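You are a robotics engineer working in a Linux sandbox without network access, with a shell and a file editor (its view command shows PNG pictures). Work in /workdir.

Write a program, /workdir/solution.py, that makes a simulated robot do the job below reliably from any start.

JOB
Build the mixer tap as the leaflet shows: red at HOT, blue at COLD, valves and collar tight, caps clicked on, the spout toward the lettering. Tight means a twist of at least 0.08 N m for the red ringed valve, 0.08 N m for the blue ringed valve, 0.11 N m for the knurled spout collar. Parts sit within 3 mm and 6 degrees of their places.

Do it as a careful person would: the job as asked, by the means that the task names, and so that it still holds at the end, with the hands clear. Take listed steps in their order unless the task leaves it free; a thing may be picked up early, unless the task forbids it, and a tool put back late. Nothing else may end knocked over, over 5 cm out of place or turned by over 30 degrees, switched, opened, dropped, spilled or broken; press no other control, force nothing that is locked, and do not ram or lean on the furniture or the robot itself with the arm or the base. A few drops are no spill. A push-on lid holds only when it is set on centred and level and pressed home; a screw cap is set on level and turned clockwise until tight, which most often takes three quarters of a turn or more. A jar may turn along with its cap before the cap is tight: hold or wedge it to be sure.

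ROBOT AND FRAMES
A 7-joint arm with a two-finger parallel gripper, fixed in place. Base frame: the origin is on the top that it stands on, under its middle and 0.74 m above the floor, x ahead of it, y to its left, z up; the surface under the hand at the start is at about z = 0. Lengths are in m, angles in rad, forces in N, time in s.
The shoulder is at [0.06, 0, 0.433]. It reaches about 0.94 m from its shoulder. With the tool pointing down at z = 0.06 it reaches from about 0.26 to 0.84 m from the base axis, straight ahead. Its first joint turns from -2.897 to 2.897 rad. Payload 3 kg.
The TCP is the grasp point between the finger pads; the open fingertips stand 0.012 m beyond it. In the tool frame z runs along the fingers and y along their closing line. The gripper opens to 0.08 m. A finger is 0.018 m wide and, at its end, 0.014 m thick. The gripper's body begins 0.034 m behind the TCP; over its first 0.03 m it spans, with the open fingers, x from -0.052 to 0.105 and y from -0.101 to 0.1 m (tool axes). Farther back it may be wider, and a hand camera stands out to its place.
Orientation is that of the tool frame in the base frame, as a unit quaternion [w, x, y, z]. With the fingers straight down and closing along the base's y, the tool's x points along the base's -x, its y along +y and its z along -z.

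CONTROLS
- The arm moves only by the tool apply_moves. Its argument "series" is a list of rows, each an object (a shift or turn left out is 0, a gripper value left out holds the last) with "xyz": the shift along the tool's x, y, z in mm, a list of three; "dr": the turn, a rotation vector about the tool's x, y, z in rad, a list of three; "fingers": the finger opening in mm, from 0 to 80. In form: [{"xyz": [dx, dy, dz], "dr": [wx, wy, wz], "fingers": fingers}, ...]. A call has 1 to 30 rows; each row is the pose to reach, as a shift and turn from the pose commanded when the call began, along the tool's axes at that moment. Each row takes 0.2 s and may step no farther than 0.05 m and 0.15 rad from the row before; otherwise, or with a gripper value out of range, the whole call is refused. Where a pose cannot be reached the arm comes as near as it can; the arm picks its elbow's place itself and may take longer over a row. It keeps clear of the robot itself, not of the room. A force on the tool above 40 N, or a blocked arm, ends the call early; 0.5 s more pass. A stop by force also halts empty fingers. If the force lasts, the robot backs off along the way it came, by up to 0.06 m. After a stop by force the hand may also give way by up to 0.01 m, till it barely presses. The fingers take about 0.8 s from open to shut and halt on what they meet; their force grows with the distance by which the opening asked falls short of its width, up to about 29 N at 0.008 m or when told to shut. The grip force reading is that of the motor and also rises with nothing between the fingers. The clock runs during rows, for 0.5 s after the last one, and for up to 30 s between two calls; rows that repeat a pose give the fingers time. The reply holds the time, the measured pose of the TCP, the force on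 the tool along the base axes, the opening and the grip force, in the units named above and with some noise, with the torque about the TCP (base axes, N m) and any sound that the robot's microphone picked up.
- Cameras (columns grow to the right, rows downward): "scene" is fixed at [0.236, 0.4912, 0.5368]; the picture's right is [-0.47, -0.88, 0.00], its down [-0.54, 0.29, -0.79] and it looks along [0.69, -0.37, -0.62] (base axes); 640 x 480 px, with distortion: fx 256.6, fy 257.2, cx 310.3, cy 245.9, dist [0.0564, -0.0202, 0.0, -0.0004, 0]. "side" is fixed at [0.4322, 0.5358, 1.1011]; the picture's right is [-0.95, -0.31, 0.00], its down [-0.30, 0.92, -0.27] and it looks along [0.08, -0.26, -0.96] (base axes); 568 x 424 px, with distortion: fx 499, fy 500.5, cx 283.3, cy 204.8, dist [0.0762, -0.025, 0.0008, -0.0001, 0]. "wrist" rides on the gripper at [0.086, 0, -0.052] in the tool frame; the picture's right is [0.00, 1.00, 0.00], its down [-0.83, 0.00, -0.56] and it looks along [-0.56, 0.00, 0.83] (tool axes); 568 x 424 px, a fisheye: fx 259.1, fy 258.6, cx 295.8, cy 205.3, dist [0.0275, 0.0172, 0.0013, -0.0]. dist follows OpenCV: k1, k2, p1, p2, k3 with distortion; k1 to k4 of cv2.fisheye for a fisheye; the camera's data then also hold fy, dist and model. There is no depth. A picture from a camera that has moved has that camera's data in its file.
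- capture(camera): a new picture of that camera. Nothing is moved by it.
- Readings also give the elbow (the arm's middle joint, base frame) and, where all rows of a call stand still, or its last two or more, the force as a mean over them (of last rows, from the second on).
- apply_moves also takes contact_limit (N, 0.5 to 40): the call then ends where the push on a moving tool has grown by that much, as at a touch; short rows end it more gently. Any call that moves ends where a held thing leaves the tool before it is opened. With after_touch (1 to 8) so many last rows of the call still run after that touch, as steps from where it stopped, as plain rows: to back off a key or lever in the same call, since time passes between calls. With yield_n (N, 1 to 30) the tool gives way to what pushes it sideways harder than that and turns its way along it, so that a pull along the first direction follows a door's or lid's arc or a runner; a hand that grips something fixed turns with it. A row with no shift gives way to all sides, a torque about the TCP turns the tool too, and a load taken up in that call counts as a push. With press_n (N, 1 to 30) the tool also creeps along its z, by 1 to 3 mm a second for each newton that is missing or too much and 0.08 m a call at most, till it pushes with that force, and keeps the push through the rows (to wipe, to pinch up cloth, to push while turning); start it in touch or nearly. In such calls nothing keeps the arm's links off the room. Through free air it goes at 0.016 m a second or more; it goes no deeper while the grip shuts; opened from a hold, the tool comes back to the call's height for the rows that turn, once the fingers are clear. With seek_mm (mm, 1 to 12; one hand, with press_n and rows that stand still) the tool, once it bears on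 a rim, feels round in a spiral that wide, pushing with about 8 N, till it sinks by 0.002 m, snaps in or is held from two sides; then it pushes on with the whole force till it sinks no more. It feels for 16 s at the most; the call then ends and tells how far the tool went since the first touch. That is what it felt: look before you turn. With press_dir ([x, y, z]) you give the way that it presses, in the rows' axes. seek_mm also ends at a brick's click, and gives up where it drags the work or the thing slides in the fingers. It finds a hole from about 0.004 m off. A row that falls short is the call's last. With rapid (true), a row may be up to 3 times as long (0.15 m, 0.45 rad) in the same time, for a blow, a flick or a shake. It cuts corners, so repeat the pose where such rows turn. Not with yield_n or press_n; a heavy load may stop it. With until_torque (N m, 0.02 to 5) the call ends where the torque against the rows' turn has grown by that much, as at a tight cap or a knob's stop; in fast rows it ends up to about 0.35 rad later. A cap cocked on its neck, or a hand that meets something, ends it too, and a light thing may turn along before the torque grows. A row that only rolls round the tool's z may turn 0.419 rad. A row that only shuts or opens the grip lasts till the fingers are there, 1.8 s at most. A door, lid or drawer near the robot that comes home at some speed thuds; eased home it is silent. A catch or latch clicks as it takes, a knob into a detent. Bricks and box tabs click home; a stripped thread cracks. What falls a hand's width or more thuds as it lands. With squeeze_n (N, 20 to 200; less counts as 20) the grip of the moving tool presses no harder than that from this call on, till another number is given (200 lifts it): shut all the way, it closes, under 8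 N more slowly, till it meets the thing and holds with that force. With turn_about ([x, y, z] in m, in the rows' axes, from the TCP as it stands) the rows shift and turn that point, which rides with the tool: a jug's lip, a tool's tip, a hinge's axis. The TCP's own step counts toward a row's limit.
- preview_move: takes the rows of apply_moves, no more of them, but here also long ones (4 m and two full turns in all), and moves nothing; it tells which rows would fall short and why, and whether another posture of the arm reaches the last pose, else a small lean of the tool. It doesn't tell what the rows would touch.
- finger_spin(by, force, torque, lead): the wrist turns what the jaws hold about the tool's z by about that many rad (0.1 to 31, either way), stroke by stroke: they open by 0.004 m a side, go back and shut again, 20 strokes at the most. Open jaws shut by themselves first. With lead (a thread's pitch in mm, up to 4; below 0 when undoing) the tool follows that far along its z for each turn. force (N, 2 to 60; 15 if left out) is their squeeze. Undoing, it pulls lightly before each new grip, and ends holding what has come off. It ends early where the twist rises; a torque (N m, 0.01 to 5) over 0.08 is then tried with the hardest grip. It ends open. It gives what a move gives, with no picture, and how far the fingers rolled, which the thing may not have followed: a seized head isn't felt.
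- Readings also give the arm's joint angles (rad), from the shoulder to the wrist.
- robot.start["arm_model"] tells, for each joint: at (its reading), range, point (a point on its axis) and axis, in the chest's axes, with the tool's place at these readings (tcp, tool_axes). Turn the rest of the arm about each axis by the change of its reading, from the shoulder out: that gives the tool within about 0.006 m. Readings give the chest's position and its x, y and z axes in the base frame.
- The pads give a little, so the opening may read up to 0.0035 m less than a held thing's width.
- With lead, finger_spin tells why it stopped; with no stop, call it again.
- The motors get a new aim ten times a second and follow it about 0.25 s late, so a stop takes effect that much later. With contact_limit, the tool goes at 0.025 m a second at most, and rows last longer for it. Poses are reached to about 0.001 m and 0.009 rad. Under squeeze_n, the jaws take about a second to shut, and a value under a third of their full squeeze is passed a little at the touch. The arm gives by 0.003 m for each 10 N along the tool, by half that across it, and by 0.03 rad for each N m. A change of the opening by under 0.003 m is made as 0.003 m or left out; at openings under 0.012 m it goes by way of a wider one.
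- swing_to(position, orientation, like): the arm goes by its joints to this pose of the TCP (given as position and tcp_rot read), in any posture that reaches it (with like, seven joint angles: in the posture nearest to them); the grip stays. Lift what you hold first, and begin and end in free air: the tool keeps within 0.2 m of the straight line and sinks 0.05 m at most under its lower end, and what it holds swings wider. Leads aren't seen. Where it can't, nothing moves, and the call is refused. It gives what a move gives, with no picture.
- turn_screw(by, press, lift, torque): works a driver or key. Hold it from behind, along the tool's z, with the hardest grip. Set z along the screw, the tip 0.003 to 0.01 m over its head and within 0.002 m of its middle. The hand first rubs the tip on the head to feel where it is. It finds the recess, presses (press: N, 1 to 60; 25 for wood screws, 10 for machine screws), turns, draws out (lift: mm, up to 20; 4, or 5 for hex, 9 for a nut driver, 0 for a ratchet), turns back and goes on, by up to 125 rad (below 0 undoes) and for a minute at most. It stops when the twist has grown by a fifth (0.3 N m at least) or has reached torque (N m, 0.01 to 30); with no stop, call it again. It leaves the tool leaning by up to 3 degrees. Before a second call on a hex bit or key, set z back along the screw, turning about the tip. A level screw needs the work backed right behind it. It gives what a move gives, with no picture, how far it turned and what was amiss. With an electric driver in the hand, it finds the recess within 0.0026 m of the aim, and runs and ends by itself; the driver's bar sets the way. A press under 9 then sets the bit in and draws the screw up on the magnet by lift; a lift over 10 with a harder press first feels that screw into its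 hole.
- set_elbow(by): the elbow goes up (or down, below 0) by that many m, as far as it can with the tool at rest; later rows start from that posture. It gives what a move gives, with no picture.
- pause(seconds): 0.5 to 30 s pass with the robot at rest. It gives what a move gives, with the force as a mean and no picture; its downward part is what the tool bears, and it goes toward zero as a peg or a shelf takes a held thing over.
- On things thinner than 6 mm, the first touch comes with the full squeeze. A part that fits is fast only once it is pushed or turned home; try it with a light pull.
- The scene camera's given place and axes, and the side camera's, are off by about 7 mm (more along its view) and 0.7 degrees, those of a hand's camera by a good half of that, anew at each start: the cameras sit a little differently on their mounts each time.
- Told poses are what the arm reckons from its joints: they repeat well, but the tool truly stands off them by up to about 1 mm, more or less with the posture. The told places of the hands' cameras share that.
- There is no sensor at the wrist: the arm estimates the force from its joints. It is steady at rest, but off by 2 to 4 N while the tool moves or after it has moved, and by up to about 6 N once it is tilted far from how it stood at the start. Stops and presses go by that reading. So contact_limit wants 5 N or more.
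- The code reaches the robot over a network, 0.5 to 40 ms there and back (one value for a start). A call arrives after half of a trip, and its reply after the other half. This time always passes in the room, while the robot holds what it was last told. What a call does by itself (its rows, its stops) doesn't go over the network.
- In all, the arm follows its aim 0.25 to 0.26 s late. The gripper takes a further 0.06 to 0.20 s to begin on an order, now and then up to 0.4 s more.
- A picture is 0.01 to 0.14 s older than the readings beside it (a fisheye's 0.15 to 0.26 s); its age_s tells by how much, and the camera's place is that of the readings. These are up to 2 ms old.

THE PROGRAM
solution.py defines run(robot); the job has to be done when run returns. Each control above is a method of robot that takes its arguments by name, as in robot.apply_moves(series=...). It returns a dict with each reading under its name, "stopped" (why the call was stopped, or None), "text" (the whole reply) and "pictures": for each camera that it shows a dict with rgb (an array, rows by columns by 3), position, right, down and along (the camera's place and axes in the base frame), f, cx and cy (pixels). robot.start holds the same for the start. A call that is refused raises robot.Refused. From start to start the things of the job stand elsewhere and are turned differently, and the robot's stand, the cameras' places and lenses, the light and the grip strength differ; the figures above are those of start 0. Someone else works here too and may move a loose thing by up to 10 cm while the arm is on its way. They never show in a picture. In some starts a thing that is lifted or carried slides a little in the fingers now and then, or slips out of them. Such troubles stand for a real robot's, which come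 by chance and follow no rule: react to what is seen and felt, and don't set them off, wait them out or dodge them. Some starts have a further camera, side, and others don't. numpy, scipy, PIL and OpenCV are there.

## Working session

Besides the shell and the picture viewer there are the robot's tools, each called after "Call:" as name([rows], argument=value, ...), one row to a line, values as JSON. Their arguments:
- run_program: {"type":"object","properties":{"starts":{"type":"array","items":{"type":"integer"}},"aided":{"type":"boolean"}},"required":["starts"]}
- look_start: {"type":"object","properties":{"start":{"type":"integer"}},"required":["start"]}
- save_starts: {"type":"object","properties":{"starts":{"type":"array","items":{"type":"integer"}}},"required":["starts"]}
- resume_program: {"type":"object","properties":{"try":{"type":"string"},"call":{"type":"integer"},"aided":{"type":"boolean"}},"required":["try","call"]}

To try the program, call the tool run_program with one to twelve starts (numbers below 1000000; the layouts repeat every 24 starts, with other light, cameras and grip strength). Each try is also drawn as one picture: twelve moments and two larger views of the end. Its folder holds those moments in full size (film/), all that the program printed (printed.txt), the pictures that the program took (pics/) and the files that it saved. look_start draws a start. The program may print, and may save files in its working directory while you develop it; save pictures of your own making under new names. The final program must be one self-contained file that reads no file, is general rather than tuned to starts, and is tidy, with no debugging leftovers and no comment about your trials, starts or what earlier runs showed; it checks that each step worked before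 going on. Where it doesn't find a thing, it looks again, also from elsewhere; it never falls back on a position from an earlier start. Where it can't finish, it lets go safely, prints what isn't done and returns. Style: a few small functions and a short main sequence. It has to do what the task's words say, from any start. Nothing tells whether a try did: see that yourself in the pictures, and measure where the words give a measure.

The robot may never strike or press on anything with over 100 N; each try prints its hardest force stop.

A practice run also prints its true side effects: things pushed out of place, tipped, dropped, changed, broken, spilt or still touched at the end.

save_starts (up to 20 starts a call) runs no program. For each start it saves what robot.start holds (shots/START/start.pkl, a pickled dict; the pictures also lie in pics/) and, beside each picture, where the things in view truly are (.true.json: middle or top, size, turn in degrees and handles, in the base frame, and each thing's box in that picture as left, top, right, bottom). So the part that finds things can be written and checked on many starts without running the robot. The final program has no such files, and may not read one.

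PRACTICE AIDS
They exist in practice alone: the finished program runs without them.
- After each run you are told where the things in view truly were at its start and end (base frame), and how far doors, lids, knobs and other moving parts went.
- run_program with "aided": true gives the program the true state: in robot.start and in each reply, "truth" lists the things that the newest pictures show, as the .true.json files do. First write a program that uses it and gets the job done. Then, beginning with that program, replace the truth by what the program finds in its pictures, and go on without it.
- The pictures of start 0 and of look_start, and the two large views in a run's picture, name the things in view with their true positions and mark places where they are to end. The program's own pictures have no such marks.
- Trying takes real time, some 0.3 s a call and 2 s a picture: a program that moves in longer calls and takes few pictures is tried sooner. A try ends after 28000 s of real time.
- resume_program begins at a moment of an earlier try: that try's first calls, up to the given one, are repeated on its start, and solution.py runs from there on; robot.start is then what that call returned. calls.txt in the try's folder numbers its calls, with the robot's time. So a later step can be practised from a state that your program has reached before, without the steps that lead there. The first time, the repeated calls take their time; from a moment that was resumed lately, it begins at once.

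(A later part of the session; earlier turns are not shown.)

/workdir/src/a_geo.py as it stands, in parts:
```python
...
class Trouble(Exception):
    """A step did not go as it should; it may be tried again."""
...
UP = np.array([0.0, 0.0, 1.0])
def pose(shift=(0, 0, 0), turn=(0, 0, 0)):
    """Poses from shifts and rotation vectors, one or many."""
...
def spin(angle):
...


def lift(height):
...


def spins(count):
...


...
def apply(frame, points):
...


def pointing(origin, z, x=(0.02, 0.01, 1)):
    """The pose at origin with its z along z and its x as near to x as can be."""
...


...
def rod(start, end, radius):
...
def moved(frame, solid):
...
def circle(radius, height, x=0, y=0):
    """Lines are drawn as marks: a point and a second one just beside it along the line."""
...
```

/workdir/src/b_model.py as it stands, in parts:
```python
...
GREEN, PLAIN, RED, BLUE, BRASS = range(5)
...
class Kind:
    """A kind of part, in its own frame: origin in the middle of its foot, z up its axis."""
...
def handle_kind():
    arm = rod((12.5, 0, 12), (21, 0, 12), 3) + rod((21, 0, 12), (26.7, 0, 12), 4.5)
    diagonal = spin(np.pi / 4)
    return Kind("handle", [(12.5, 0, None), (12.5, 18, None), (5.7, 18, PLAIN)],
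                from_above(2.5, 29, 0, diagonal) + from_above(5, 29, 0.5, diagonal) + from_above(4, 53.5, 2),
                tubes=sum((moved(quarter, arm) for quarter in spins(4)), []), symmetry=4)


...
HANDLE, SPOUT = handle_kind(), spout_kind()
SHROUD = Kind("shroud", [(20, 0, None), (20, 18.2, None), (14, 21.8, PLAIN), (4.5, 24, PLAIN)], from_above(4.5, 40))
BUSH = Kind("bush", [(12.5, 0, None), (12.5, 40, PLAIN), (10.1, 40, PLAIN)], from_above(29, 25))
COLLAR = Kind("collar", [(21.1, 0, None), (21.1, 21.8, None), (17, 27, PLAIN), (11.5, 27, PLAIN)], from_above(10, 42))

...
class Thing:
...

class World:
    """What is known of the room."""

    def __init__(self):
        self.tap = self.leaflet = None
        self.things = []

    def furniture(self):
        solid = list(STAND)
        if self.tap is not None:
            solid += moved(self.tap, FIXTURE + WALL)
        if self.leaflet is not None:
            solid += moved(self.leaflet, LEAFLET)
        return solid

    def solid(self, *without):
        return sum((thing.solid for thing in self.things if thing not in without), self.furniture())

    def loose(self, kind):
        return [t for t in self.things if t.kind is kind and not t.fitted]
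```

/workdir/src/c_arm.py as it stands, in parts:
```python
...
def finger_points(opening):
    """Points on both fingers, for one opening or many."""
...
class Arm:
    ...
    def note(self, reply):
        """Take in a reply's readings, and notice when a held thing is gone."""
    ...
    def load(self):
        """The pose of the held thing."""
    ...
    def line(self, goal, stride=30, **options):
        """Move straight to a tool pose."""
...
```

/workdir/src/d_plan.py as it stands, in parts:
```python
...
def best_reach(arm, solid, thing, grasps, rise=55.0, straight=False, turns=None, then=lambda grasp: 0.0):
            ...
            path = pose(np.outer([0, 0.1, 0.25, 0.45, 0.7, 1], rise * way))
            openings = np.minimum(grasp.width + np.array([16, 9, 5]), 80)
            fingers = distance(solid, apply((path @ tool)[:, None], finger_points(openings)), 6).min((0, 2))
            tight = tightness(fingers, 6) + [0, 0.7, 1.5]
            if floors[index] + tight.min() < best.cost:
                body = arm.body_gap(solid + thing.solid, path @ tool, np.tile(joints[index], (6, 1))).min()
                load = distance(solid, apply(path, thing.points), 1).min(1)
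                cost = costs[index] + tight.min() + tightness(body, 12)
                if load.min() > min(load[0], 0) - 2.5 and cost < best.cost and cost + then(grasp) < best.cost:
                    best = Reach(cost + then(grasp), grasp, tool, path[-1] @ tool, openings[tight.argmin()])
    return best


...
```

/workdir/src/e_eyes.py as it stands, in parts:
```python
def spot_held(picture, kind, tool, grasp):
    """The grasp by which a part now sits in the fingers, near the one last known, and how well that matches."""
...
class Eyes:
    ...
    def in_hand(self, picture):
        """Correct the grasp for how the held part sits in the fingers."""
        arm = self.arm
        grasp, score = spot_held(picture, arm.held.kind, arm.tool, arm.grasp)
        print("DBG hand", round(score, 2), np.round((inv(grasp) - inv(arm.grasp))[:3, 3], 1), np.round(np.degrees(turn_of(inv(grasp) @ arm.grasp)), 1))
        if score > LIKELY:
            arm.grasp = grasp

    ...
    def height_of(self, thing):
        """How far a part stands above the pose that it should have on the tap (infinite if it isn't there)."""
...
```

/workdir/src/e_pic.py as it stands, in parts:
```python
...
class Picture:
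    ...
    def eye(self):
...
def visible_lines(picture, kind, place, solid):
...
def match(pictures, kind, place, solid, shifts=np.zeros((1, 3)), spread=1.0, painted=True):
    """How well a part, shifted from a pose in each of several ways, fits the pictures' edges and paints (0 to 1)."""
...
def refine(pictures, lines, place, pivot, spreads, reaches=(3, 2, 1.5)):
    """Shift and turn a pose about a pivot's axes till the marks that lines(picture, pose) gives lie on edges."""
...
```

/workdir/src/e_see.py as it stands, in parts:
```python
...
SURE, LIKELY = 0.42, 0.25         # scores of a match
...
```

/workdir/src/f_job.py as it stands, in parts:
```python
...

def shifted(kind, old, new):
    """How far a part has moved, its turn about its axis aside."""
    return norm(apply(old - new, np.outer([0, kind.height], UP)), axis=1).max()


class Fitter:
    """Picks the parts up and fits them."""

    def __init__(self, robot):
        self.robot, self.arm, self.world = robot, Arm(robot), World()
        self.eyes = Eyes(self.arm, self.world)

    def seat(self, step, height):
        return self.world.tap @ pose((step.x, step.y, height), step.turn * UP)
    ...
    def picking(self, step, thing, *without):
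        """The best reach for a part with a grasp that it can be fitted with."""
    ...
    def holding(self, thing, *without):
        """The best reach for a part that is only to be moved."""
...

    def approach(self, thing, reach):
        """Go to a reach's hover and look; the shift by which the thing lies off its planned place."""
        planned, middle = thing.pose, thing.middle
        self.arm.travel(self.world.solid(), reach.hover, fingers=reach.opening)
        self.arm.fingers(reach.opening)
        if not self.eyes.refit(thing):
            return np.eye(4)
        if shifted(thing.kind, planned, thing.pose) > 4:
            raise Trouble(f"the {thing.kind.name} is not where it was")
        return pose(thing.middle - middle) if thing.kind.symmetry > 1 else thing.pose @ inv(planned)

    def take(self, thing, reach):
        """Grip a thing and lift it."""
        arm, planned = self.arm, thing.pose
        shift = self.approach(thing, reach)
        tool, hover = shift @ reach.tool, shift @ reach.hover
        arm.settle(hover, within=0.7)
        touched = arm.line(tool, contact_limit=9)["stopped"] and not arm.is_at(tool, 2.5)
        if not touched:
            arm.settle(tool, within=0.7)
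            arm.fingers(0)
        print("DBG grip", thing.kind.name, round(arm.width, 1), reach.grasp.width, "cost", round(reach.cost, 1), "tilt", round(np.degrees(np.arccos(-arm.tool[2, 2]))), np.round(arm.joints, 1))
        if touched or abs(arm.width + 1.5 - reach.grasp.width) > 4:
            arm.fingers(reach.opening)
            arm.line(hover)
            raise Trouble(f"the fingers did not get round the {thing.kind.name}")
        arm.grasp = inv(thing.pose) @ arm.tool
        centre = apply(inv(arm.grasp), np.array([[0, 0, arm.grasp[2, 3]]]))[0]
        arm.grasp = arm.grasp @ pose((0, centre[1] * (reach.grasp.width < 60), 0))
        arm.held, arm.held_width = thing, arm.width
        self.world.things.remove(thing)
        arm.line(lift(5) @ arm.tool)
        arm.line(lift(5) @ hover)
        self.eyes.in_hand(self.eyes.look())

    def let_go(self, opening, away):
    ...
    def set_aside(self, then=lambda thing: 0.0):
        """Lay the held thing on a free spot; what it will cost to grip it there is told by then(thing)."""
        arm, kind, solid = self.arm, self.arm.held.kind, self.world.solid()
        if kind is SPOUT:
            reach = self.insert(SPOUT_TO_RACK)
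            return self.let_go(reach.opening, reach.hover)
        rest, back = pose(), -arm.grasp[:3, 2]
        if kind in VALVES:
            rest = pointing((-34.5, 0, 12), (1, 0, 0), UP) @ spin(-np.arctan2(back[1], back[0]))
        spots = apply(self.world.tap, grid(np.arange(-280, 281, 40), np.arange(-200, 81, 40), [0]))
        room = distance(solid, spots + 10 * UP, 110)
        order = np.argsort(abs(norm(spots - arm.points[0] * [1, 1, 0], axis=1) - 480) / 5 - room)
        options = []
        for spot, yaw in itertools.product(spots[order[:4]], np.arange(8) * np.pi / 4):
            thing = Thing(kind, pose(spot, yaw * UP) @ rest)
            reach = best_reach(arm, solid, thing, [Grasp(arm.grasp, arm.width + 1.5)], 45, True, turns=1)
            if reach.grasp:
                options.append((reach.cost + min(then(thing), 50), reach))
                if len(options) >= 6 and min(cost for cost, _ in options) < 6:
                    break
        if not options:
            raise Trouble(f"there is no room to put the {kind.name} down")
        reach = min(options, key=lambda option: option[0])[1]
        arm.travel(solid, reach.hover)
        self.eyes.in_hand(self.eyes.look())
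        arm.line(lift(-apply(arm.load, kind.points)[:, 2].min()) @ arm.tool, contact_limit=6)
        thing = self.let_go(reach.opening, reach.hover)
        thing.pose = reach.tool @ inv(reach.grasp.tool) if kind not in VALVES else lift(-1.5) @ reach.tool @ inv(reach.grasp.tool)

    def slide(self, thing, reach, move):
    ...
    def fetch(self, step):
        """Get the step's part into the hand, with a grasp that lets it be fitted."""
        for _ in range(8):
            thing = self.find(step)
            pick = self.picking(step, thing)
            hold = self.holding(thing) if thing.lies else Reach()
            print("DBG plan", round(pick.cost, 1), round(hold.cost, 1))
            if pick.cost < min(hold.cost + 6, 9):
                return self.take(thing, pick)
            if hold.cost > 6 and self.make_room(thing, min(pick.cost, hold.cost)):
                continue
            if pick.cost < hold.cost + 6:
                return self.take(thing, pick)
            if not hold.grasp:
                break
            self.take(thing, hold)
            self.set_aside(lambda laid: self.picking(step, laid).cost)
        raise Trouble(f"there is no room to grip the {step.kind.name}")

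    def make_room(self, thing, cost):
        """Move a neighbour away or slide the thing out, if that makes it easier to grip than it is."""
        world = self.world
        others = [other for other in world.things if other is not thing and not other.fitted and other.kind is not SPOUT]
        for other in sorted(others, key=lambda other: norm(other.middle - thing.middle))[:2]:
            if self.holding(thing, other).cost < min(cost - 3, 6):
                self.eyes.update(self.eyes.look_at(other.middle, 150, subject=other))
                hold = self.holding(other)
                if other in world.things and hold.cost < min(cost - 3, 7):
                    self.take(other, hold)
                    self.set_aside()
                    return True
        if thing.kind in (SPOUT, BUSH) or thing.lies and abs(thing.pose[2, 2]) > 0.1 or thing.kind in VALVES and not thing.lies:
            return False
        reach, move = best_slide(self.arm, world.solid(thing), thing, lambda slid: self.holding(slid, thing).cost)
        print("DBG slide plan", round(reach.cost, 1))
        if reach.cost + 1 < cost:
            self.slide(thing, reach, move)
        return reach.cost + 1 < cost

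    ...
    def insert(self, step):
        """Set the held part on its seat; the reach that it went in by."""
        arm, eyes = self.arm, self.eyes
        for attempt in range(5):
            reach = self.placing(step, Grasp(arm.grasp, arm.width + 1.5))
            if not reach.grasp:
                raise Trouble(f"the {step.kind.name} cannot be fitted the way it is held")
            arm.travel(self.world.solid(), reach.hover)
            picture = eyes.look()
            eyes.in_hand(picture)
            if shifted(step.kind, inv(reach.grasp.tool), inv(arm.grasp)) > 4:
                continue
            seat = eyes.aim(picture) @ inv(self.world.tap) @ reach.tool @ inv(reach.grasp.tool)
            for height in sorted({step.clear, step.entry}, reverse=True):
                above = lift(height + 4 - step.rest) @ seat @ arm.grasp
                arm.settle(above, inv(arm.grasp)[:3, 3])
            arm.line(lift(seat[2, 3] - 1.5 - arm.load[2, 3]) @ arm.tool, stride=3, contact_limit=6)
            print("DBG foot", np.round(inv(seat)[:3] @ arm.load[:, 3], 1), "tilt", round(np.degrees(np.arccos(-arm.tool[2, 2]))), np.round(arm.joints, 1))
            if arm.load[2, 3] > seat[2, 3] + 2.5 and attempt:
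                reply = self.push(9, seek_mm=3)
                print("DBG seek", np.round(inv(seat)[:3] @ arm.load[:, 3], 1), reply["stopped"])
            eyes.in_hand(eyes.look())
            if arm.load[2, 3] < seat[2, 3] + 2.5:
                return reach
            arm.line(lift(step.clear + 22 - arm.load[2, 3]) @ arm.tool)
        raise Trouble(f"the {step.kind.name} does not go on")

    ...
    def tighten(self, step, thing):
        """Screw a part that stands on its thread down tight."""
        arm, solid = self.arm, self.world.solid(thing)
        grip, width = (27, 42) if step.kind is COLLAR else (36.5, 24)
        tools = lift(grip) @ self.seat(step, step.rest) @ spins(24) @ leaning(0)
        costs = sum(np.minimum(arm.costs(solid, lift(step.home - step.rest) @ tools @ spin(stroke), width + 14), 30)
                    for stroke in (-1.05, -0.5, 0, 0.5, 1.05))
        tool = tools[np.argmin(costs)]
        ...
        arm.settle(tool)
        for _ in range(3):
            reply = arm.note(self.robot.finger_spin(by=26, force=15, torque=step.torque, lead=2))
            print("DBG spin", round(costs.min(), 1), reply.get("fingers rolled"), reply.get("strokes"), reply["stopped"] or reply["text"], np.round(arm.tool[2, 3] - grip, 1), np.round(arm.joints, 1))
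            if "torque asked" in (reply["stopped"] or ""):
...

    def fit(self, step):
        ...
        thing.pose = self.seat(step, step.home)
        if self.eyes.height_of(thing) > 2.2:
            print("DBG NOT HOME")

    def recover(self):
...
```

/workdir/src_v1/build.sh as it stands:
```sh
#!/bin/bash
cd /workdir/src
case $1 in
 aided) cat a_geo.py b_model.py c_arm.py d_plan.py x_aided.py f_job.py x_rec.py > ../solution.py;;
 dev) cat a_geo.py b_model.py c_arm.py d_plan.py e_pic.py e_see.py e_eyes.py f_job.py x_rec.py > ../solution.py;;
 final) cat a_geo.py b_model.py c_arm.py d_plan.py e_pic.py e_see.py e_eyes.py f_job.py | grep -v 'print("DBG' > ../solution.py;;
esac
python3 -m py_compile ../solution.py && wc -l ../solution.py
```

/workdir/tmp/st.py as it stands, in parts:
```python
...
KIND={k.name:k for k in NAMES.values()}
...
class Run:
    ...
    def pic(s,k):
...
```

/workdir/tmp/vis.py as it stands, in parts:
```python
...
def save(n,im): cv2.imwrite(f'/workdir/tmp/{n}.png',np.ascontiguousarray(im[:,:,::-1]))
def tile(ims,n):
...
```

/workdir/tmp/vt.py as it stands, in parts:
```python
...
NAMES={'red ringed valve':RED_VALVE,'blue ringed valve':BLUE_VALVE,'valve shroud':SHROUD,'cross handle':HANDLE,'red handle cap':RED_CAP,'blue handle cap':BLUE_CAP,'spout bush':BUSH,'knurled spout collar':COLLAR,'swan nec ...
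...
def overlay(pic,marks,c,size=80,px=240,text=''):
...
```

```bash
cd /workdir/tmp && cat > t6.py <<'EOF'
from st import *
R=Run(sys.argv[1]); ims=[]
for k,l in enumerate(R.log):
    st=l['state']
    if not st['held'] or (len(sys.argv)>2 and sys.argv[2] not in st['held']): continue
    kind=KIND[st['held']]; p=R.pic(k); load=st['tool']@inv(st['grasp'])
    T=[t for t in l['truth'] if NAMES.get(t['name']) is kind]
    if not T: continue
    t=min(T,key=lambda t:norm(np.array(t['centre'])*1000-load[:3,3]))
    g,sc=spot_held(p,kind,st['tool'],st['grasp']); new=st['tool']@inv(g)
    c=lambda P: apply(P,np.array([[0,0,kind.height/2]]))[0]
    tl=lambda P: np.degrees(np.arccos(min(P[2,2],1)))
    tc=np.array(t['centre'])*1000
    print(k,kind.name,l['tag'][1],f"sc {sc:.2f} true tilt {t['tilt']} prior {tl(load):.1f} new {tl(new):.1f} err prior",np.round(st['tool'][:3,:3].T@(c(load)-tc),1),'new',np.round(st['tool'][:3,:3].T@(c(new)-tc),1))
    ims.append(overlay(p,apply(new,visible_lines(p,kind,new,[])),c(new),70,280,f'{k}'))
vis.save('a',vis.tile(ims[:20],5))
EOF
python3 t6.py 022_start14; python3 t6.py 022_start14 shroud >/dev/null
```

```text
15 red valve take sc 0.57 true tilt 90 prior 90.2 new 90.0 err prior [ 3.6 -0.4  0.3] new [ 2.4 -0.3  0.9]
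16 red valve set_aside sc 0.59 true tilt 90 prior 90.1 new 89.3 err prior [ 0.  -1.   0.5] new [-2.2 -0.9  0.9]
19 red valve take sc 0.66 true tilt 90 prior 89.9 new 89.7 err prior [ 1.2 -1.4 -0.3] new [ 1.3 -1.7 -0.7]
20 red valve insert sc 0.62 true tilt 1 prior 0.3 new 0.5 err prior [ 0.7 -1.3 -1. ] new [ 0.5 -0.8  1.1]
21 red valve insert sc 0.66 true tilt 0 prior 0.2 new 0.4 err prior [ 0.2 -0.9  1.3] new [ 0.1 -1.1  1.4]
28 blue valve take sc 0.64 true tilt 90 prior 90.2 new 90.0 err prior [ 3.6 -1.3  1.1] new [ 1.4 -0.8  1.7]
29 blue valve set_aside sc 0.63 true tilt 90 prior 90.0 new 89.3 err prior [-0.2 -0.1  1.4] new [-1.1 -0.3  0.2]
32 blue valve take sc 0.67 true tilt 90 prior 90.4 new 90.3 err prior [ 0.4 -1.5 -0.2] new [ 0.3 -1.9  0.2]
33 blue valve insert sc 0.67 true tilt 0 prior 0.0 new 0.3 err prior [-0.5 -2.1 -2.4] new [-0.8 -1.4 -2.6]
34 blue valve insert sc 0.65 true tilt 0 prior 0.4 new 1.5 err prior [-1.1 -1.  -2.4] new [-1.1 -1.1 -2.2]
39 shroud take sc 0.64 true tilt 0 prior 0.0 new 4.7 err prior [-0.3 -0.8 -0.4] new [-0.9 -1.2  0.9]
40 shroud insert sc 0.53 true tilt 4 prior 0.2 new 0.8 err prior [-1.1 -1.6  0.7] new [-1.3 -1.5  1.6]
41 shroud insert sc 0.52 true tilt 3 prior 0.2 new 1.7 err prior [-1.  -1.5  1.8] new [-2.  -1.6  1.9]
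45 shroud take sc 0.64 true tilt 1 prior 0.6 new 6.0 err prior [-1.3 -0.1  0.2] new [-2.6 -0.2  2.5]
46 shroud insert sc 0.60 true tilt 5 prior 0.2 new 0.7 err prior [-3.5 -0.9  2. ] new [-3.3 -0.9  2.2]
47 shroud insert sc 0.56 true tilt 4 prior 0.3 new 0.4 err prior [-3.2 -1.5  2.3] new [-2.6 -1.6  1. ]
48 shroud insert sc 0.62 true tilt 4 prior 0.3 new 0.2 err prior [-2.  -0.9  0.8] new [-1.7 -0.7  0.3]
49 shroud insert sc 0.52 true tilt 3 prior 0.1 new 1.5 err prior [-2.4 -1.   0.9] new [-2.4 -1.4  1.1]
53 handle take sc 0.55 true tilt 2 prior 0.7 new 1.2 err prior [-1.3 -0.6 -0.3] new [-0.7 -1.1 -0.3]
54 handle insert sc 0.57 true tilt 0 prior 0.3 new 0.3 err prior [-1.  -0.3 -0.2] new [-1.4  0.3 -0.5]
55 handle insert sc 0.55 true tilt 1 prior 0.4 new 0.6 err prior [-1.3 -0.1 -1.3] new [-0.7 -0.2 -1.3]
62 handle take sc 0.56 true tilt 0 prior 0.1 new 0.3 err prior [ 2.1 -2.3 -0.6] new [ 1.6 -2.4  0.2]
63 handle insert sc 0.49 true tilt 0 prior 0.3 new 0.4 err prior [ 0.4 -1.1  0.2] new [ 0.5 -1.6  0.6]
64 handle insert sc 0.35 true tilt 0 prior 0.1 new 18.3 err prior [ 0.3 -2.4  0.5] new [10.  -2.5  4.5]
68 blue cap take sc 0.70 true tilt 1 prior 0.5 new 0.6 err prior [ 2.9 -0.9  0.1] new [ 2.4 -1.2  0.5]
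69 blue cap insert sc 0.70 true tilt 0 prior 0.3 new 0.3 err prior [ 0.6 -1.3 -0.1] new [ 0.2 -1.5  0.1]
70 blue cap insert sc 0.70 true tilt 1 prior 0.3 new 0.2 err prior [ 0.1 -1.9 -0.1] new [ 0.2 -2.  -0.3]
74 red cap take sc 0.67 true tilt 0 prior 0.4 new 0.3 err prior [-1.  -0.6 -0.3] new [-1.7 -0.8  1. ]
75 red cap insert sc 0.67 true tilt 0 prior 0.1 new 0.2 err prior [-0.8 -1.1 -0.1] new [-0.7 -1.4 -0.4]
76 red cap insert sc 0.68 true tilt 0 prior 0.2 new 0.2 err prior [-1.3 -1.5 -0.3] new [-0.9 -1.3 -0.7]
81 collar take sc 0.64 true tilt 0 prior 0.1 new 0.5 err prior [-1.7 -1.8  0.6] new [-2.1 -1.6  1. ]
82 collar set_aside sc 0.64 true tilt 0 prior 0.3 new 0.4 err prior [-2.2  0.1  0.9] new [-2.3 -0.1  1. ]
86 collar take sc 0.65 true tilt 1 prior 0.7 new 0.5 err prior [-1.6 -0.3  0.2] new [-1.7  0.3  0.7]
87 collar set_aside sc 0.64 true tilt 1 prior 0.2 new 0.3 err prior [-1.5  0.9  0.4] new [-1.5  0.6  0.6]
91 collar take sc 0.70 true tilt 0 prior 0.1 new 0.3 err prior [-1.1 -0.5 -0. ] new [-1.6 -0.1  0.4]
92 collar set_aside sc 0.70 true tilt 0 prior 0.1 new 0.1 err prior [-1.2  0.1  0.5] new [-1.6 -0.   0.5]
96 collar take sc 0.71 true tilt 0 prior 0.0 new 0.2 err prior [-1.9 -0.5 -0.5] new [-1.4 -0.4 -0.1]
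97 collar set_aside sc 0.71 true tilt 1 prior 0.5 new 0.4 err prior [-1.3  0.1  0. ] new [-1.2  0.1  0.2]
101 collar take sc 0.70 true tilt 1 prior 0.7 new 0.5 err prior [-1.7 -0.5 -0.6] new [-1.9 -0.4 -0.1]
102 collar set_aside sc 0.69 true tilt 1 prior 0.3 new 0.2 err prior [-1.8 -0.2  0.5] new [-2.  -0.2  0.3]
106 collar take sc 0.70 true tilt 0 prior 0.2 new 0.4 err prior [-1.8 -0.6  0.2] new [-1.7 -0.   0.5]
107 collar set_aside sc 0.70 true tilt 0 prior 0.4 new 0.4 err prior [-1.4  0.1  0.5] new [-1.4 -0.5  0.6]
111 collar take sc 0.70 true tilt 0 prior 0.4 new 0.5 err prior [-1.7 -0.1 -0.5] new [-1.9 -0.   0. ]
112 collar set_aside sc 0.70 true tilt 0 prior 0.2 new 0.3 err prior [-1.4 -0.3 -0.3] new [-1.2 -0.3 -0.1]
```

View /workdir/tmp/a.png

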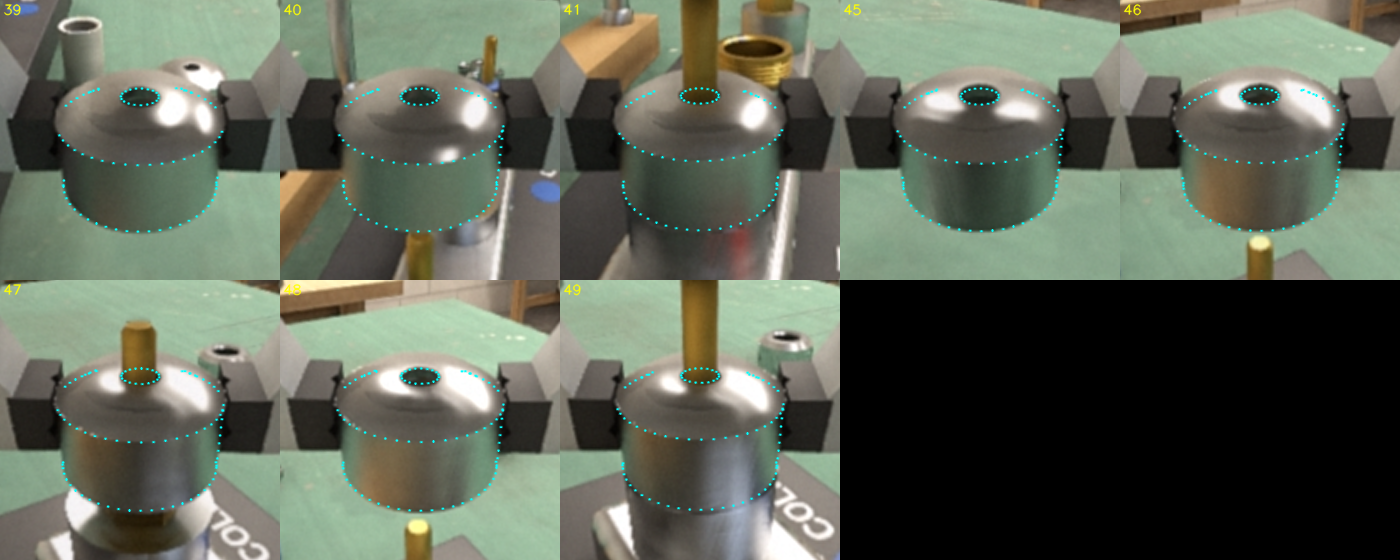

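```bash
cd /workdir/tmp && cat > t7.py <<'EOF'
from st import *
R=Run('022_start14'); ims=[]
for k in (39,45):
    st=R.log[k]['state']; kind=SHROUD; p=R.pic(k); load=st['tool']@inv(st['grasp'])
    new=refine([p], lambda view, at: visible_lines(view, kind, at, []), load, st['tool'], [2,2,0.01,0,0,0])
    print(np.round(inv(load)@new,1)[:3,3], np.round(apply(inv(new),p.eye[None]),1))
    c=apply(new,np.array([[0,0,12.]]))[0]
    M=np.vstack([circle(20,0),circle(20,18.2),circle(4.5,24),circle(14,21.8)])
    ims.append(overlay(p,apply(new,M),c,56,700,f'{k}'))
vis.save('a',vis.tile(ims,2))
EOF
python3 t7.py
```

```text
[-0.1 -0.6 -0. ] [[-62.5 -61.4  75.5]]
[-0.3  0.1 -0. ] [[-84.9  23.1  75. ]]
```

View /workdir/tmp/a.png

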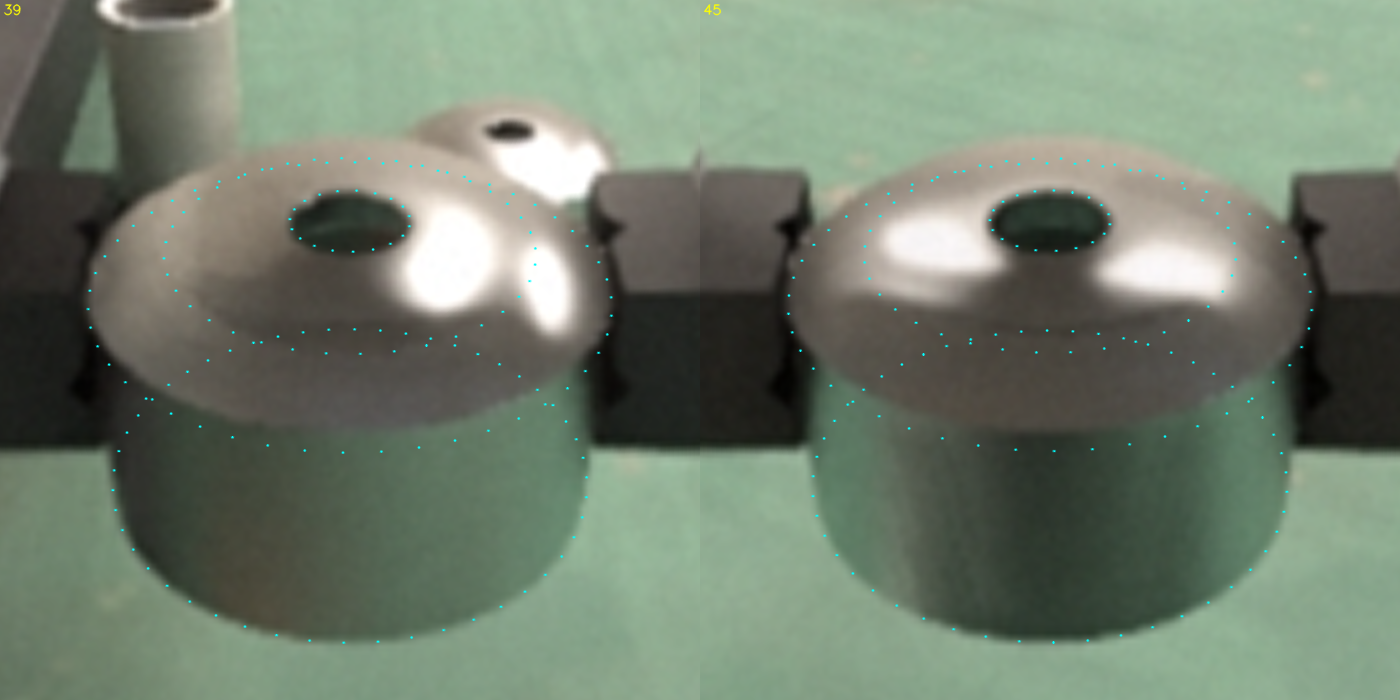

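```bash
cd /workdir && sed -i 's/\[(20, 0, None), (20, 18.2, None), (14, 21.8, PLAIN), (4.5, 24, PLAIN)\]/[(20, 0, None), (20, 20, None), (12, 22.1, PLAIN), (4.5, 24, PLAIN)]/' src/b_model.py && cd tmp && cat > t7.py <<'EOF'
from st import *
R=Run('022_start14'); ims=[]
for k in (39,53,62,68,81,19):
    st=R.log[k]['state']; kind=KIND[st['held']]; p=R.pic(k); load=st['tool']@inv(st['grasp'])
    new=refine([p], lambda view, at: visible_lines(view, kind, at, []), load, st['tool'], [2,2,0.01,0,0,0])
    c=apply(new,np.array([[0,0,kind.height/2]]))[0]
    ims.append(overlay(p,apply(new,visible_lines(p,kind,new,[])),c,80 if kind in VALVES else 56,500,f'{k} {match([p],kind,new,[],painted=False)[0]:.2f}'))
vis.save('a',vis.tile(ims,3))
EOF
python3 t7.py
```

```text
(no output)
```

View /workdir/tmp/a.png

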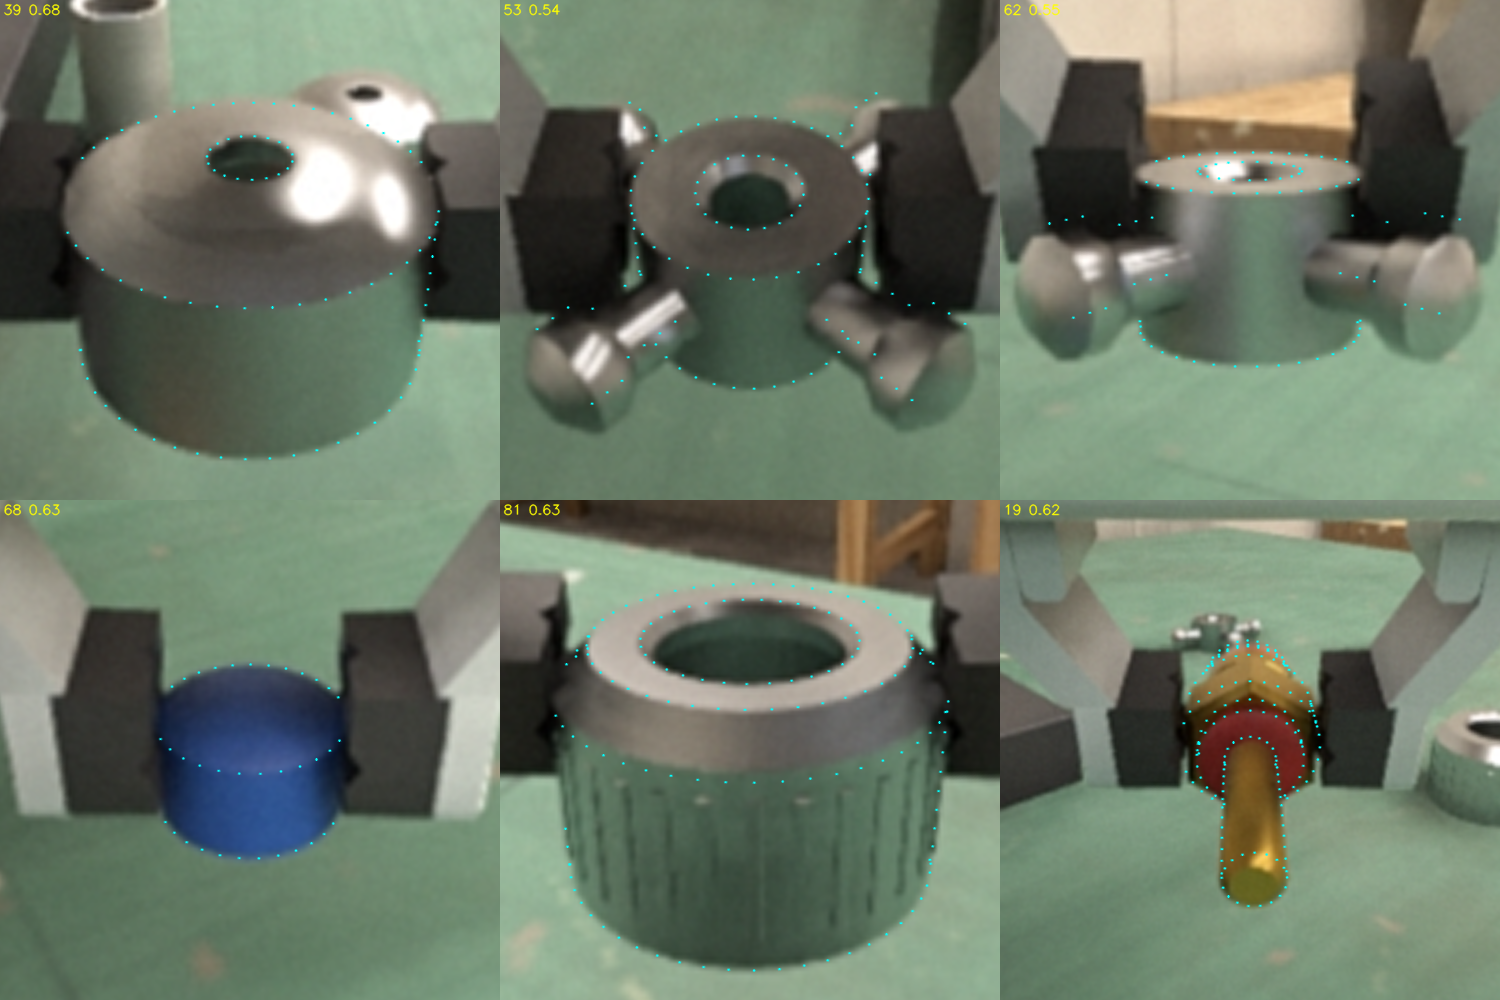

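```bash
cd /workdir/tmp && cat > t8.py <<'EOF'
from st import *
R=Run('022_start14')
def test(kind,ks):
    out=[]
    for k in ks:
        st=R.log[k]['state']; p=P[k]; load=st['tool']@inv(st['grasp'])
        new=refine([p], lambda view, at: visible_lines(view, kind, at, []), load, st['tool'], [2,2,1,0,0,0.03*(kind.symmetry==4)])
        out.append(match([p],kind,new,[],painted=False)[0])
    return np.round(out,3)
P={k:R.pic(k) for k in (53,54,62,63,81,86,91)}
for z,r0,r1,e,m in itertools.product((9,10),(3.2,3.6),(4.8,5.3),(26.5,),(21,22.5)):
    arm = rod((12.5, 0, z), (m-1, 0, z), r0) + rod((m, 0, z), (e, 0, z), r1)
    K=Kind("handle", [(12.5, 0, None), (12.5, 18, None), (5.7, 18, PLAIN)],[],tubes=sum((moved(q, arm) for q in spins(4)), []), symmetry=4)
    print(z,r0,r1,e,m,test(K,(53,54,62,63)))
for r,z,t in itertools.product((20.6,21.1),(21.8,22.5,23),(16.5,17)):
    print(r,z,t,test(Kind("collar", [(r, 0, None), (r, z, None), (t, 27, PLAIN), (11.5, 27, PLAIN)],[]),(81,86,91)))
EOF
python3 t8.py
```

```text
9 3.2 4.8 26.5 21 [0.586 0.647 0.619 0.545]
9 3.2 4.8 26.5 22.5 [0.597 0.658 0.604 0.534]
9 3.2 5.3 26.5 21 [0.589 0.651 0.64  0.563]
9 3.2 5.3 26.5 22.5 [0.599 0.664 0.622 0.549]
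9 3.6 4.8 26.5 21 [0.596 0.639 0.614 0.545]
9 3.6 4.8 26.5 22.5 [0.596 0.65  0.611 0.543]
9 3.6 5.3 26.5 21 [0.588 0.643 0.636 0.567]
9 3.6 5.3 26.5 22.5 [0.598 0.653 0.628 0.551]
10 3.2 4.8 26.5 21 [0.581 0.624 0.607 0.551]
10 3.2 4.8 26.5 22.5 [0.569 0.63  0.602 0.541]
10 3.2 5.3 26.5 21 [0.574 0.635 0.607 0.546]
10 3.2 5.3 26.5 22.5 [0.566 0.636 0.603 0.54 ]
10 3.6 4.8 26.5 21 [0.578 0.625 0.594 0.536]
10 3.6 4.8 26.5 22.5 [0.571 0.629 0.597 0.534]
10 3.6 5.3 26.5 21 [0.574 0.64  0.597 0.533]
10 3.6 5.3 26.5 22.5 [0.568 0.637 0.599 0.535]
20.6 21.8 16.5 [0.628 0.644 0.698]
20.6 21.8 17 [0.633 0.65  0.699]
20.6 22.5 16.5 [0.648 0.653 0.709]
20.6 22.5 17 [0.648 0.658 0.71 ]
20.6 23 16.5 [0.655 0.649 0.708]
20.6 23 17 [0.65  0.652 0.706]
21.1 21.8 16.5 [0.616 0.628 0.683]
21.1 21.8 17 [0.634 0.645 0.699]
21.1 22.5 16.5 [0.642 0.64  0.703]
21.1 22.5 17 [0.651 0.663 0.718]
21.1 23 16.5 [0.654 0.64  0.709]
21.1 23 17 [0.662 0.662 0.719]
```

```bash
cd /workdir/src && python3 - <<'EOF'
import re
def sub(f,a,b,n=1):
    s=open(f).read(); assert s.count(a)>=1,(f,a); open(f,'w').write(s.replace(a,b) if n==0 else s.replace(a,b,n))
sub('b_model.py','rod((12.5, 0, 12), (21, 0, 12), 3) + rod((21, 0, 12), (26.7, 0, 12), 4.5)','rod((12.5, 0, 9), (21, 0, 9), 3.3) + rod((21.5, 0, 9), (26.7, 0, 9), 5.2)')
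sub('b_model.py','[(21.1, 0, None), (21.1, 21.8, None), (17, 27, PLAIN)','[(21, 0, None), (21, 23, None), (17, 27, PLAIN)')
sub('d_plan.py','if load.min() > min(load[0], 0) - 2.5 and cost < best.cost','if (straight or load.min() > min(load[0], 0) - 2.5) and cost < best.cost')
sub('f_job.py','np.arccos(-arm.tool[2, 2])','np.arccos(min(1, -arm.tool[2, 2]))',0)
sub('f_job.py','''            rest = pointing((-34.5, 0, 12), (1, 0, 0), UP) @ spin(-np.arctan2(back[1], back[0]))
''','''            rest = pointing((-34.5, 0, 10.5), (1, 0, 0), UP) @ spin(-np.arctan2(back[1], back[0]))
        drop = max(1.5 - apply(rest @ arm.grasp, finger_points(arm.width))[:, 2].min(), 0)
''')
sub('f_job.py','thing = Thing(kind, pose(spot, yaw * UP) @ rest)','thing = Thing(kind, pose(spot + drop * UP, yaw * UP) @ rest)')
sub('f_job.py','''        arm.line(lift(-apply(arm.load, kind.points)[:, 2].min()) @ arm.tool, contact_limit=6)
        thing = self.let_go(reach.opening, reach.hover)
        thing.pose = reach.tool @ inv(reach.grasp.tool) if kind not in VALVES else lift(-1.5) @ reach.tool @ inv(reach.grasp.tool)
''','''        lowest = np.vstack([apply(arm.load, kind.points), apply(arm.tool, finger_points(arm.width)) - UP])[:, 2].min()
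        arm.line(lift(-lowest) @ arm.tool, contact_limit=6)
        self.let_go(reach.opening, reach.hover).pose = lift(-drop) @ reach.tool @ inv(reach.grasp.tool)
''')
sub('f_job.py','self.make_room(thing, min(pick.cost, hold.cost))','self.make_room(step, thing, min(pick.cost, hold.cost))')
sub('f_job.py','def make_room(self, thing, cost):','def make_room(self, step, thing, cost):')
sub('f_job.py','if self.holding(thing, other).cost < min(cost - 3, 6):','if self.effort(step, thing, other) < min(cost - 3, 6):')
sub('f_job.py','lambda slid: self.holding(slid, thing).cost)','lambda slid: self.effort(step, slid, thing))')
sub('f_job.py','''    def approach(self''','''    def effort(self, step, thing, *without):
        """What the first grip on a part will cost."""
        return (self.holding(thing, *without) if thing.lies else self.picking(step, thing, *without)).cost

    def approach(self''')
sub('f_job.py','''        for _ in range(3):
            reply = arm.note(self.robot.finger_spin(''','''        for _ in range(3):
            arm.line(lift(arm.tool[2, 3] - tool[2, 3]) @ tool)
            reply = arm.note(self.robot.finger_spin(''')
sub('f_job.py','reply["stopped"] or reply["text"]','reply["stopped"]')
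sub('f_job.py','''        if self.eyes.height_of(thing) > 2.2:
            print("DBG NOT HOME")
''','''        proud = self.eyes.height_of(thing)
        if proud > 2.2:
            thing.pose, thing.fitted = lift(min(proud, 15)) @ thing.pose, False
            raise Trouble(f"the {step} is not home")
''')
sub('e_eyes.py','''        if score > LIKELY:
            arm.grasp = grasp''','''        if score > (LIKELY if shifted(arm.held.kind, inv(grasp), inv(arm.grasp)) < 3 else SURE):
            arm.grasp = grasp''')
s=open('f_job.py').read(); i=s.index('def shifted('); j=s.index('class Fitter'); fn=s[i:j]; open('f_job.py','w').write(s[:i]+s[j:])
sub('b_model.py','class World:',fn+'class World:')
EOF
./build.sh dev
```

```text
1476 ../solution.py
```

Call:
run_program(starts=[48,49,51,52], aided=true)

```text
start 48: the program ran to its end; ended at 916 s after 490 calls; force stops 0; side effects: none; picture: runs/023_start48/film.png
truly, at the start (base frame, m): valve shroud middle [0.819, 0.31, 0.012], turned -178.0 degrees; cross handle middle [0.708, 0.452, 0.009], turned 49.0 degrees; valve shroud middle [0.316, 0.303, 0.012], turned -147.0 degrees; cross handle middle [0.381, 0.237, 0.009], turned 45.0 degrees; spout bush middle [0.459, 0.339, 0.02], turned -56.0 degrees; swan neck spout middle [0.522, -0.05, 0.106], turned -45.0 degrees; red ringed valve middle [0.735, 0.101, 0.011], turned -57.0 degrees; red handle cap middle [0.727, 0.381, 0.007], turned -12.0 degrees; blue ringed valve middle [0.631, 0.118, 0.011], turned -40.0 degrees; blue handle cap middle [0.415, -0.009, 0.007], turned -33.0 degrees; knurled spout collar middle [0.435, -0.167, 0.014], turned 111.0 degrees; leaflet middle [0.858, 0.015, 0.133], turned -139.0 degrees
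truly, at the end (base frame, m): valve shroud middle [0.643, 0.262, 0.086], turned 152.0 degrees; cross handle middle [0.644, 0.262, 0.107], turned 42.0 degrees; valve shroud middle [0.517, 0.135, 0.086], turned -162.0 degrees; cross handle middle [0.516, 0.135, 0.107], turned 45.0 degrees; spout bush middle [0.58, 0.198, 0.07], turned -71.0 degrees; swan neck spout middle [0.588, 0.205, 0.055], turned -126.0 degrees; red ringed valve middle [0.643, 0.262, 0.089], turned -135.0 degrees; red handle cap middle [0.643, 0.262, 0.123], turned -58.0 degrees; blue ringed valve middle [0.516, 0.134, 0.089], turned 45.0 degrees; blue handle cap middle [0.516, 0.134, 0.123], turned -18.0 degrees; knurled spout collar middle [0.58, 0.198, 0.082], turned -175.0 degrees; leaflet middle [0.858, 0.015, 0.133], turned -139.0 degrees
The tap is built. | cpu 67

start 49: the program ran to its end; ended at 239 s after 139 calls; force stops 0; side effects: none; picture: runs/023_start49/film.png
truly, at the start (base frame, m): valve shroud middle [0.524, 0.169, 0.012], turned 124.0 degrees; cross handle middle [0.521, -0.006, 0.009], turned 56.0 degrees; valve shroud middle [0.583, 0.556, 0.012], turned 102.0 degrees; cross handle middle [0.649, 0.272, 0.009], turned 119.0 degrees; spout bush middle [0.334, 0.095, 0.02], turned 143.0 degrees; swan neck spout middle [0.468, 0.545, 0.106], turned 135.0 degrees; red ringed valve middle [0.388, 0.395, 0.011], turned -32.0 degrees; red handle cap middle [0.267, 0.078, 0.007], turned 152.0 degrees; blue ringed valve middle [0.429, 0.44, 0.011], turned -20.0 degrees; blue handle cap middle [0.57, 0.478, 0.007], turned 1.0 degrees; knurled spout collar middle [0.725, 0.439, 0.014], turned -168.0 degrees; leaflet middle [0.139, 0.469, 0.133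], turned 51.0 degrees
truly, at the end (base frame, m): valve shroud middle [0.524, 0.169, 0.012], turned 124.0 degrees; cross handle middle [0.521, -0.006, 0.009], turned 56.0 degrees; valve shroud middle [0.583, 0.556, 0.012], turned 102.0 degrees; cross handle middle [0.649, 0.272, 0.009], turned 119.0 degrees; spout bush middle [0.334, 0.095, 0.02], turned 143.0 degrees; swan neck spout middle [0.468, 0.545, 0.106], turned 135.0 degrees; red ringed valve middle [0.388, 0.395, 0.011], turned -32.0 degrees; red handle cap middle [0.267, 0.078, 0.007], turned 152.0 degrees; blue ringed valve middle [0.429, 0.439, 0.011], turned -28.0 degrees; blue handle cap middle [0.57, 0.478, 0.007], turned 1.0 degrees; knurled spout collar middle [0.725, 0.439, 0.014], turned -168.0 degrees; leaflet middle [0.139, 0.469, 0.133], turned 51.0 degrees
Trying again: there is no room to grip the blue valve
Trying again: there is no room to grip the red valve
Trying again: there is no room to grip the blue valve
Stopped: too many tries. Not done: red valve at HOT, blue valve at COLD, shroud at HOT, shroud at COLD, handle at HOT, handle at COLD, red cap at HOT, blue cap at COLD, bush, collar, spout | cpu 77

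start 51: the program ran to its end; ended at 1151 s after 639 calls; force stops 26, the hardest at 49 N; side effects: none; picture: runs/023_start51/film.png
truly, at the start (base frame, m): valve shroud middle [0.758, -0.303, 0.012], turned 28.0 degrees; cross handle middle [0.796, -0.166, 0.009], turned -180.0 degrees; valve shroud middle [0.09, -0.317, 0.012], turned -116.0 degrees; cross handle middle [0.221, -0.255, 0.009], turned -111.0 degrees; spout bush middle [0.616, -0.102, 0.02], turned -88.0 degrees; swan neck spout middle [0.234, -0.405, 0.106], turned -90.0 degrees; red ringed valve middle [0.545, -0.377, 0.011], turned 37.0 degrees; red handle cap middle [0.577, -0.147, 0.007], turned 140.0 degrees; blue ringed valve middle [0.416, -0.446, 0.011], turned 87.0 degrees; blue handle cap middle [0.221, -0.324, 0.007], turned 103.0 degrees; knurled spout collar middle [0.124, -0.215, 0.014], turned -28.0 degrees
truly, at the end (base frame, m): valve shroud middle [0.539, -0.27, 0.086], turned -47.0 degrees; cross handle middle [0.539, -0.271, 0.107], turned 180.0 degrees; valve shroud middle [0.36, -0.27, 0.086], turned -42.0 degrees; cross handle middle [0.36, -0.271, 0.107], turned -180.0 degrees; spout bush middle [0.45, -0.271, 0.07], turned -149.0 degrees; swan neck spout middle [0.45, -0.209, 0.162], turned 180.0 degrees; red ringed valve middle [0.54, -0.27, 0.089], turned 134.0 degrees; red handle cap middle [0.54, -0.27, 0.123], turned 124.0 degrees; blue ringed valve middle [0.36, -0.27, 0.089], turned -178.0 degrees; blue handle cap middle [0.36, -0.27, 0.123], turned 103.0 degrees; knurled spout collar middle [0.45, -0.27, 0.082], turned 17.0 degrees
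elbow: [0.2161, -0.2301, 0.603]
joints allow a turn about  [-0.97  0.77 -0.    1.95  0.52  1.52  0.22]
Trying again: the arm did not get where it was sent
The tap is built. | cpu 91

start 52: the program ran to its end; ended at 912 s after 520 calls; force stops 0; side effects: none; picture: runs/023_start52/film.png
truly, at the start (base frame, m): valve shroud middle [0.404, 0.18, 0.012], turned -82.0 degrees; cross handle middle [0.489, 0.085, 0.009], turned -51.0 degrees; valve shroud middle [0.696, 0.094, 0.012], turned -75.0 degrees; cross handle middle [0.658, 0.005, 0.009], turned -176.0 degrees; spout bush middle [0.269, 0.252, 0.02], turned -36.0 degrees; swan neck spout middle [0.816, 0.355, 0.106], turned 90.0 degrees; red ringed valve middle [0.52, 0.407, 0.011], turned 117.0 degrees; red handle cap middle [0.366, 0.365, 0.007], turned -136.0 degrees; blue ringed valve middle [0.698, 0.402, 0.011], turned -115.0 degrees; blue handle cap middle [0.847, 0.185, 0.007], turned 124.0 degrees; knurled spout collar middle [0.825, 0.002, 0.014], turned 76.0 degrees
truly, at the end (base frame, m): valve shroud middle [0.51, 0.22, 0.086], turned -83.0 degrees; cross handle middle [0.51, 0.22, 0.107], turned -1.0 degrees; valve shroud middle [0.691, 0.22, 0.086], turned -46.0 degrees; cross handle middle [0.69, 0.22, 0.107], turned 179.0 degrees; spout bush middle [0.6, 0.22, 0.07], turned -36.0 degrees; swan neck spout middle [0.816, 0.355, 0.106], turned 91.0 degrees; red ringed valve middle [0.51, 0.22, 0.089], turned -11.0 degrees; red handle cap middle [0.51, 0.22, 0.123], turned -155.0 degrees; blue ringed valve middle [0.69, 0.22, 0.089], turned -151.0 degrees; blue handle cap middle [0.69, 0.22, 0.123], turned 93.0 degrees; knurled spout collar middle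 [0.6, 0.22, 0.082], turned 151.0 degrees; leaflet middle [0.515, 0.547, 0.133], turned -1.0 degrees
Trying again: there is no room to grip the spout
Trying again: there is no room to grip the spout
Trying again: there is no room to grip the spout
Stopped: too many tries. Not done: spout | cpu 71
```

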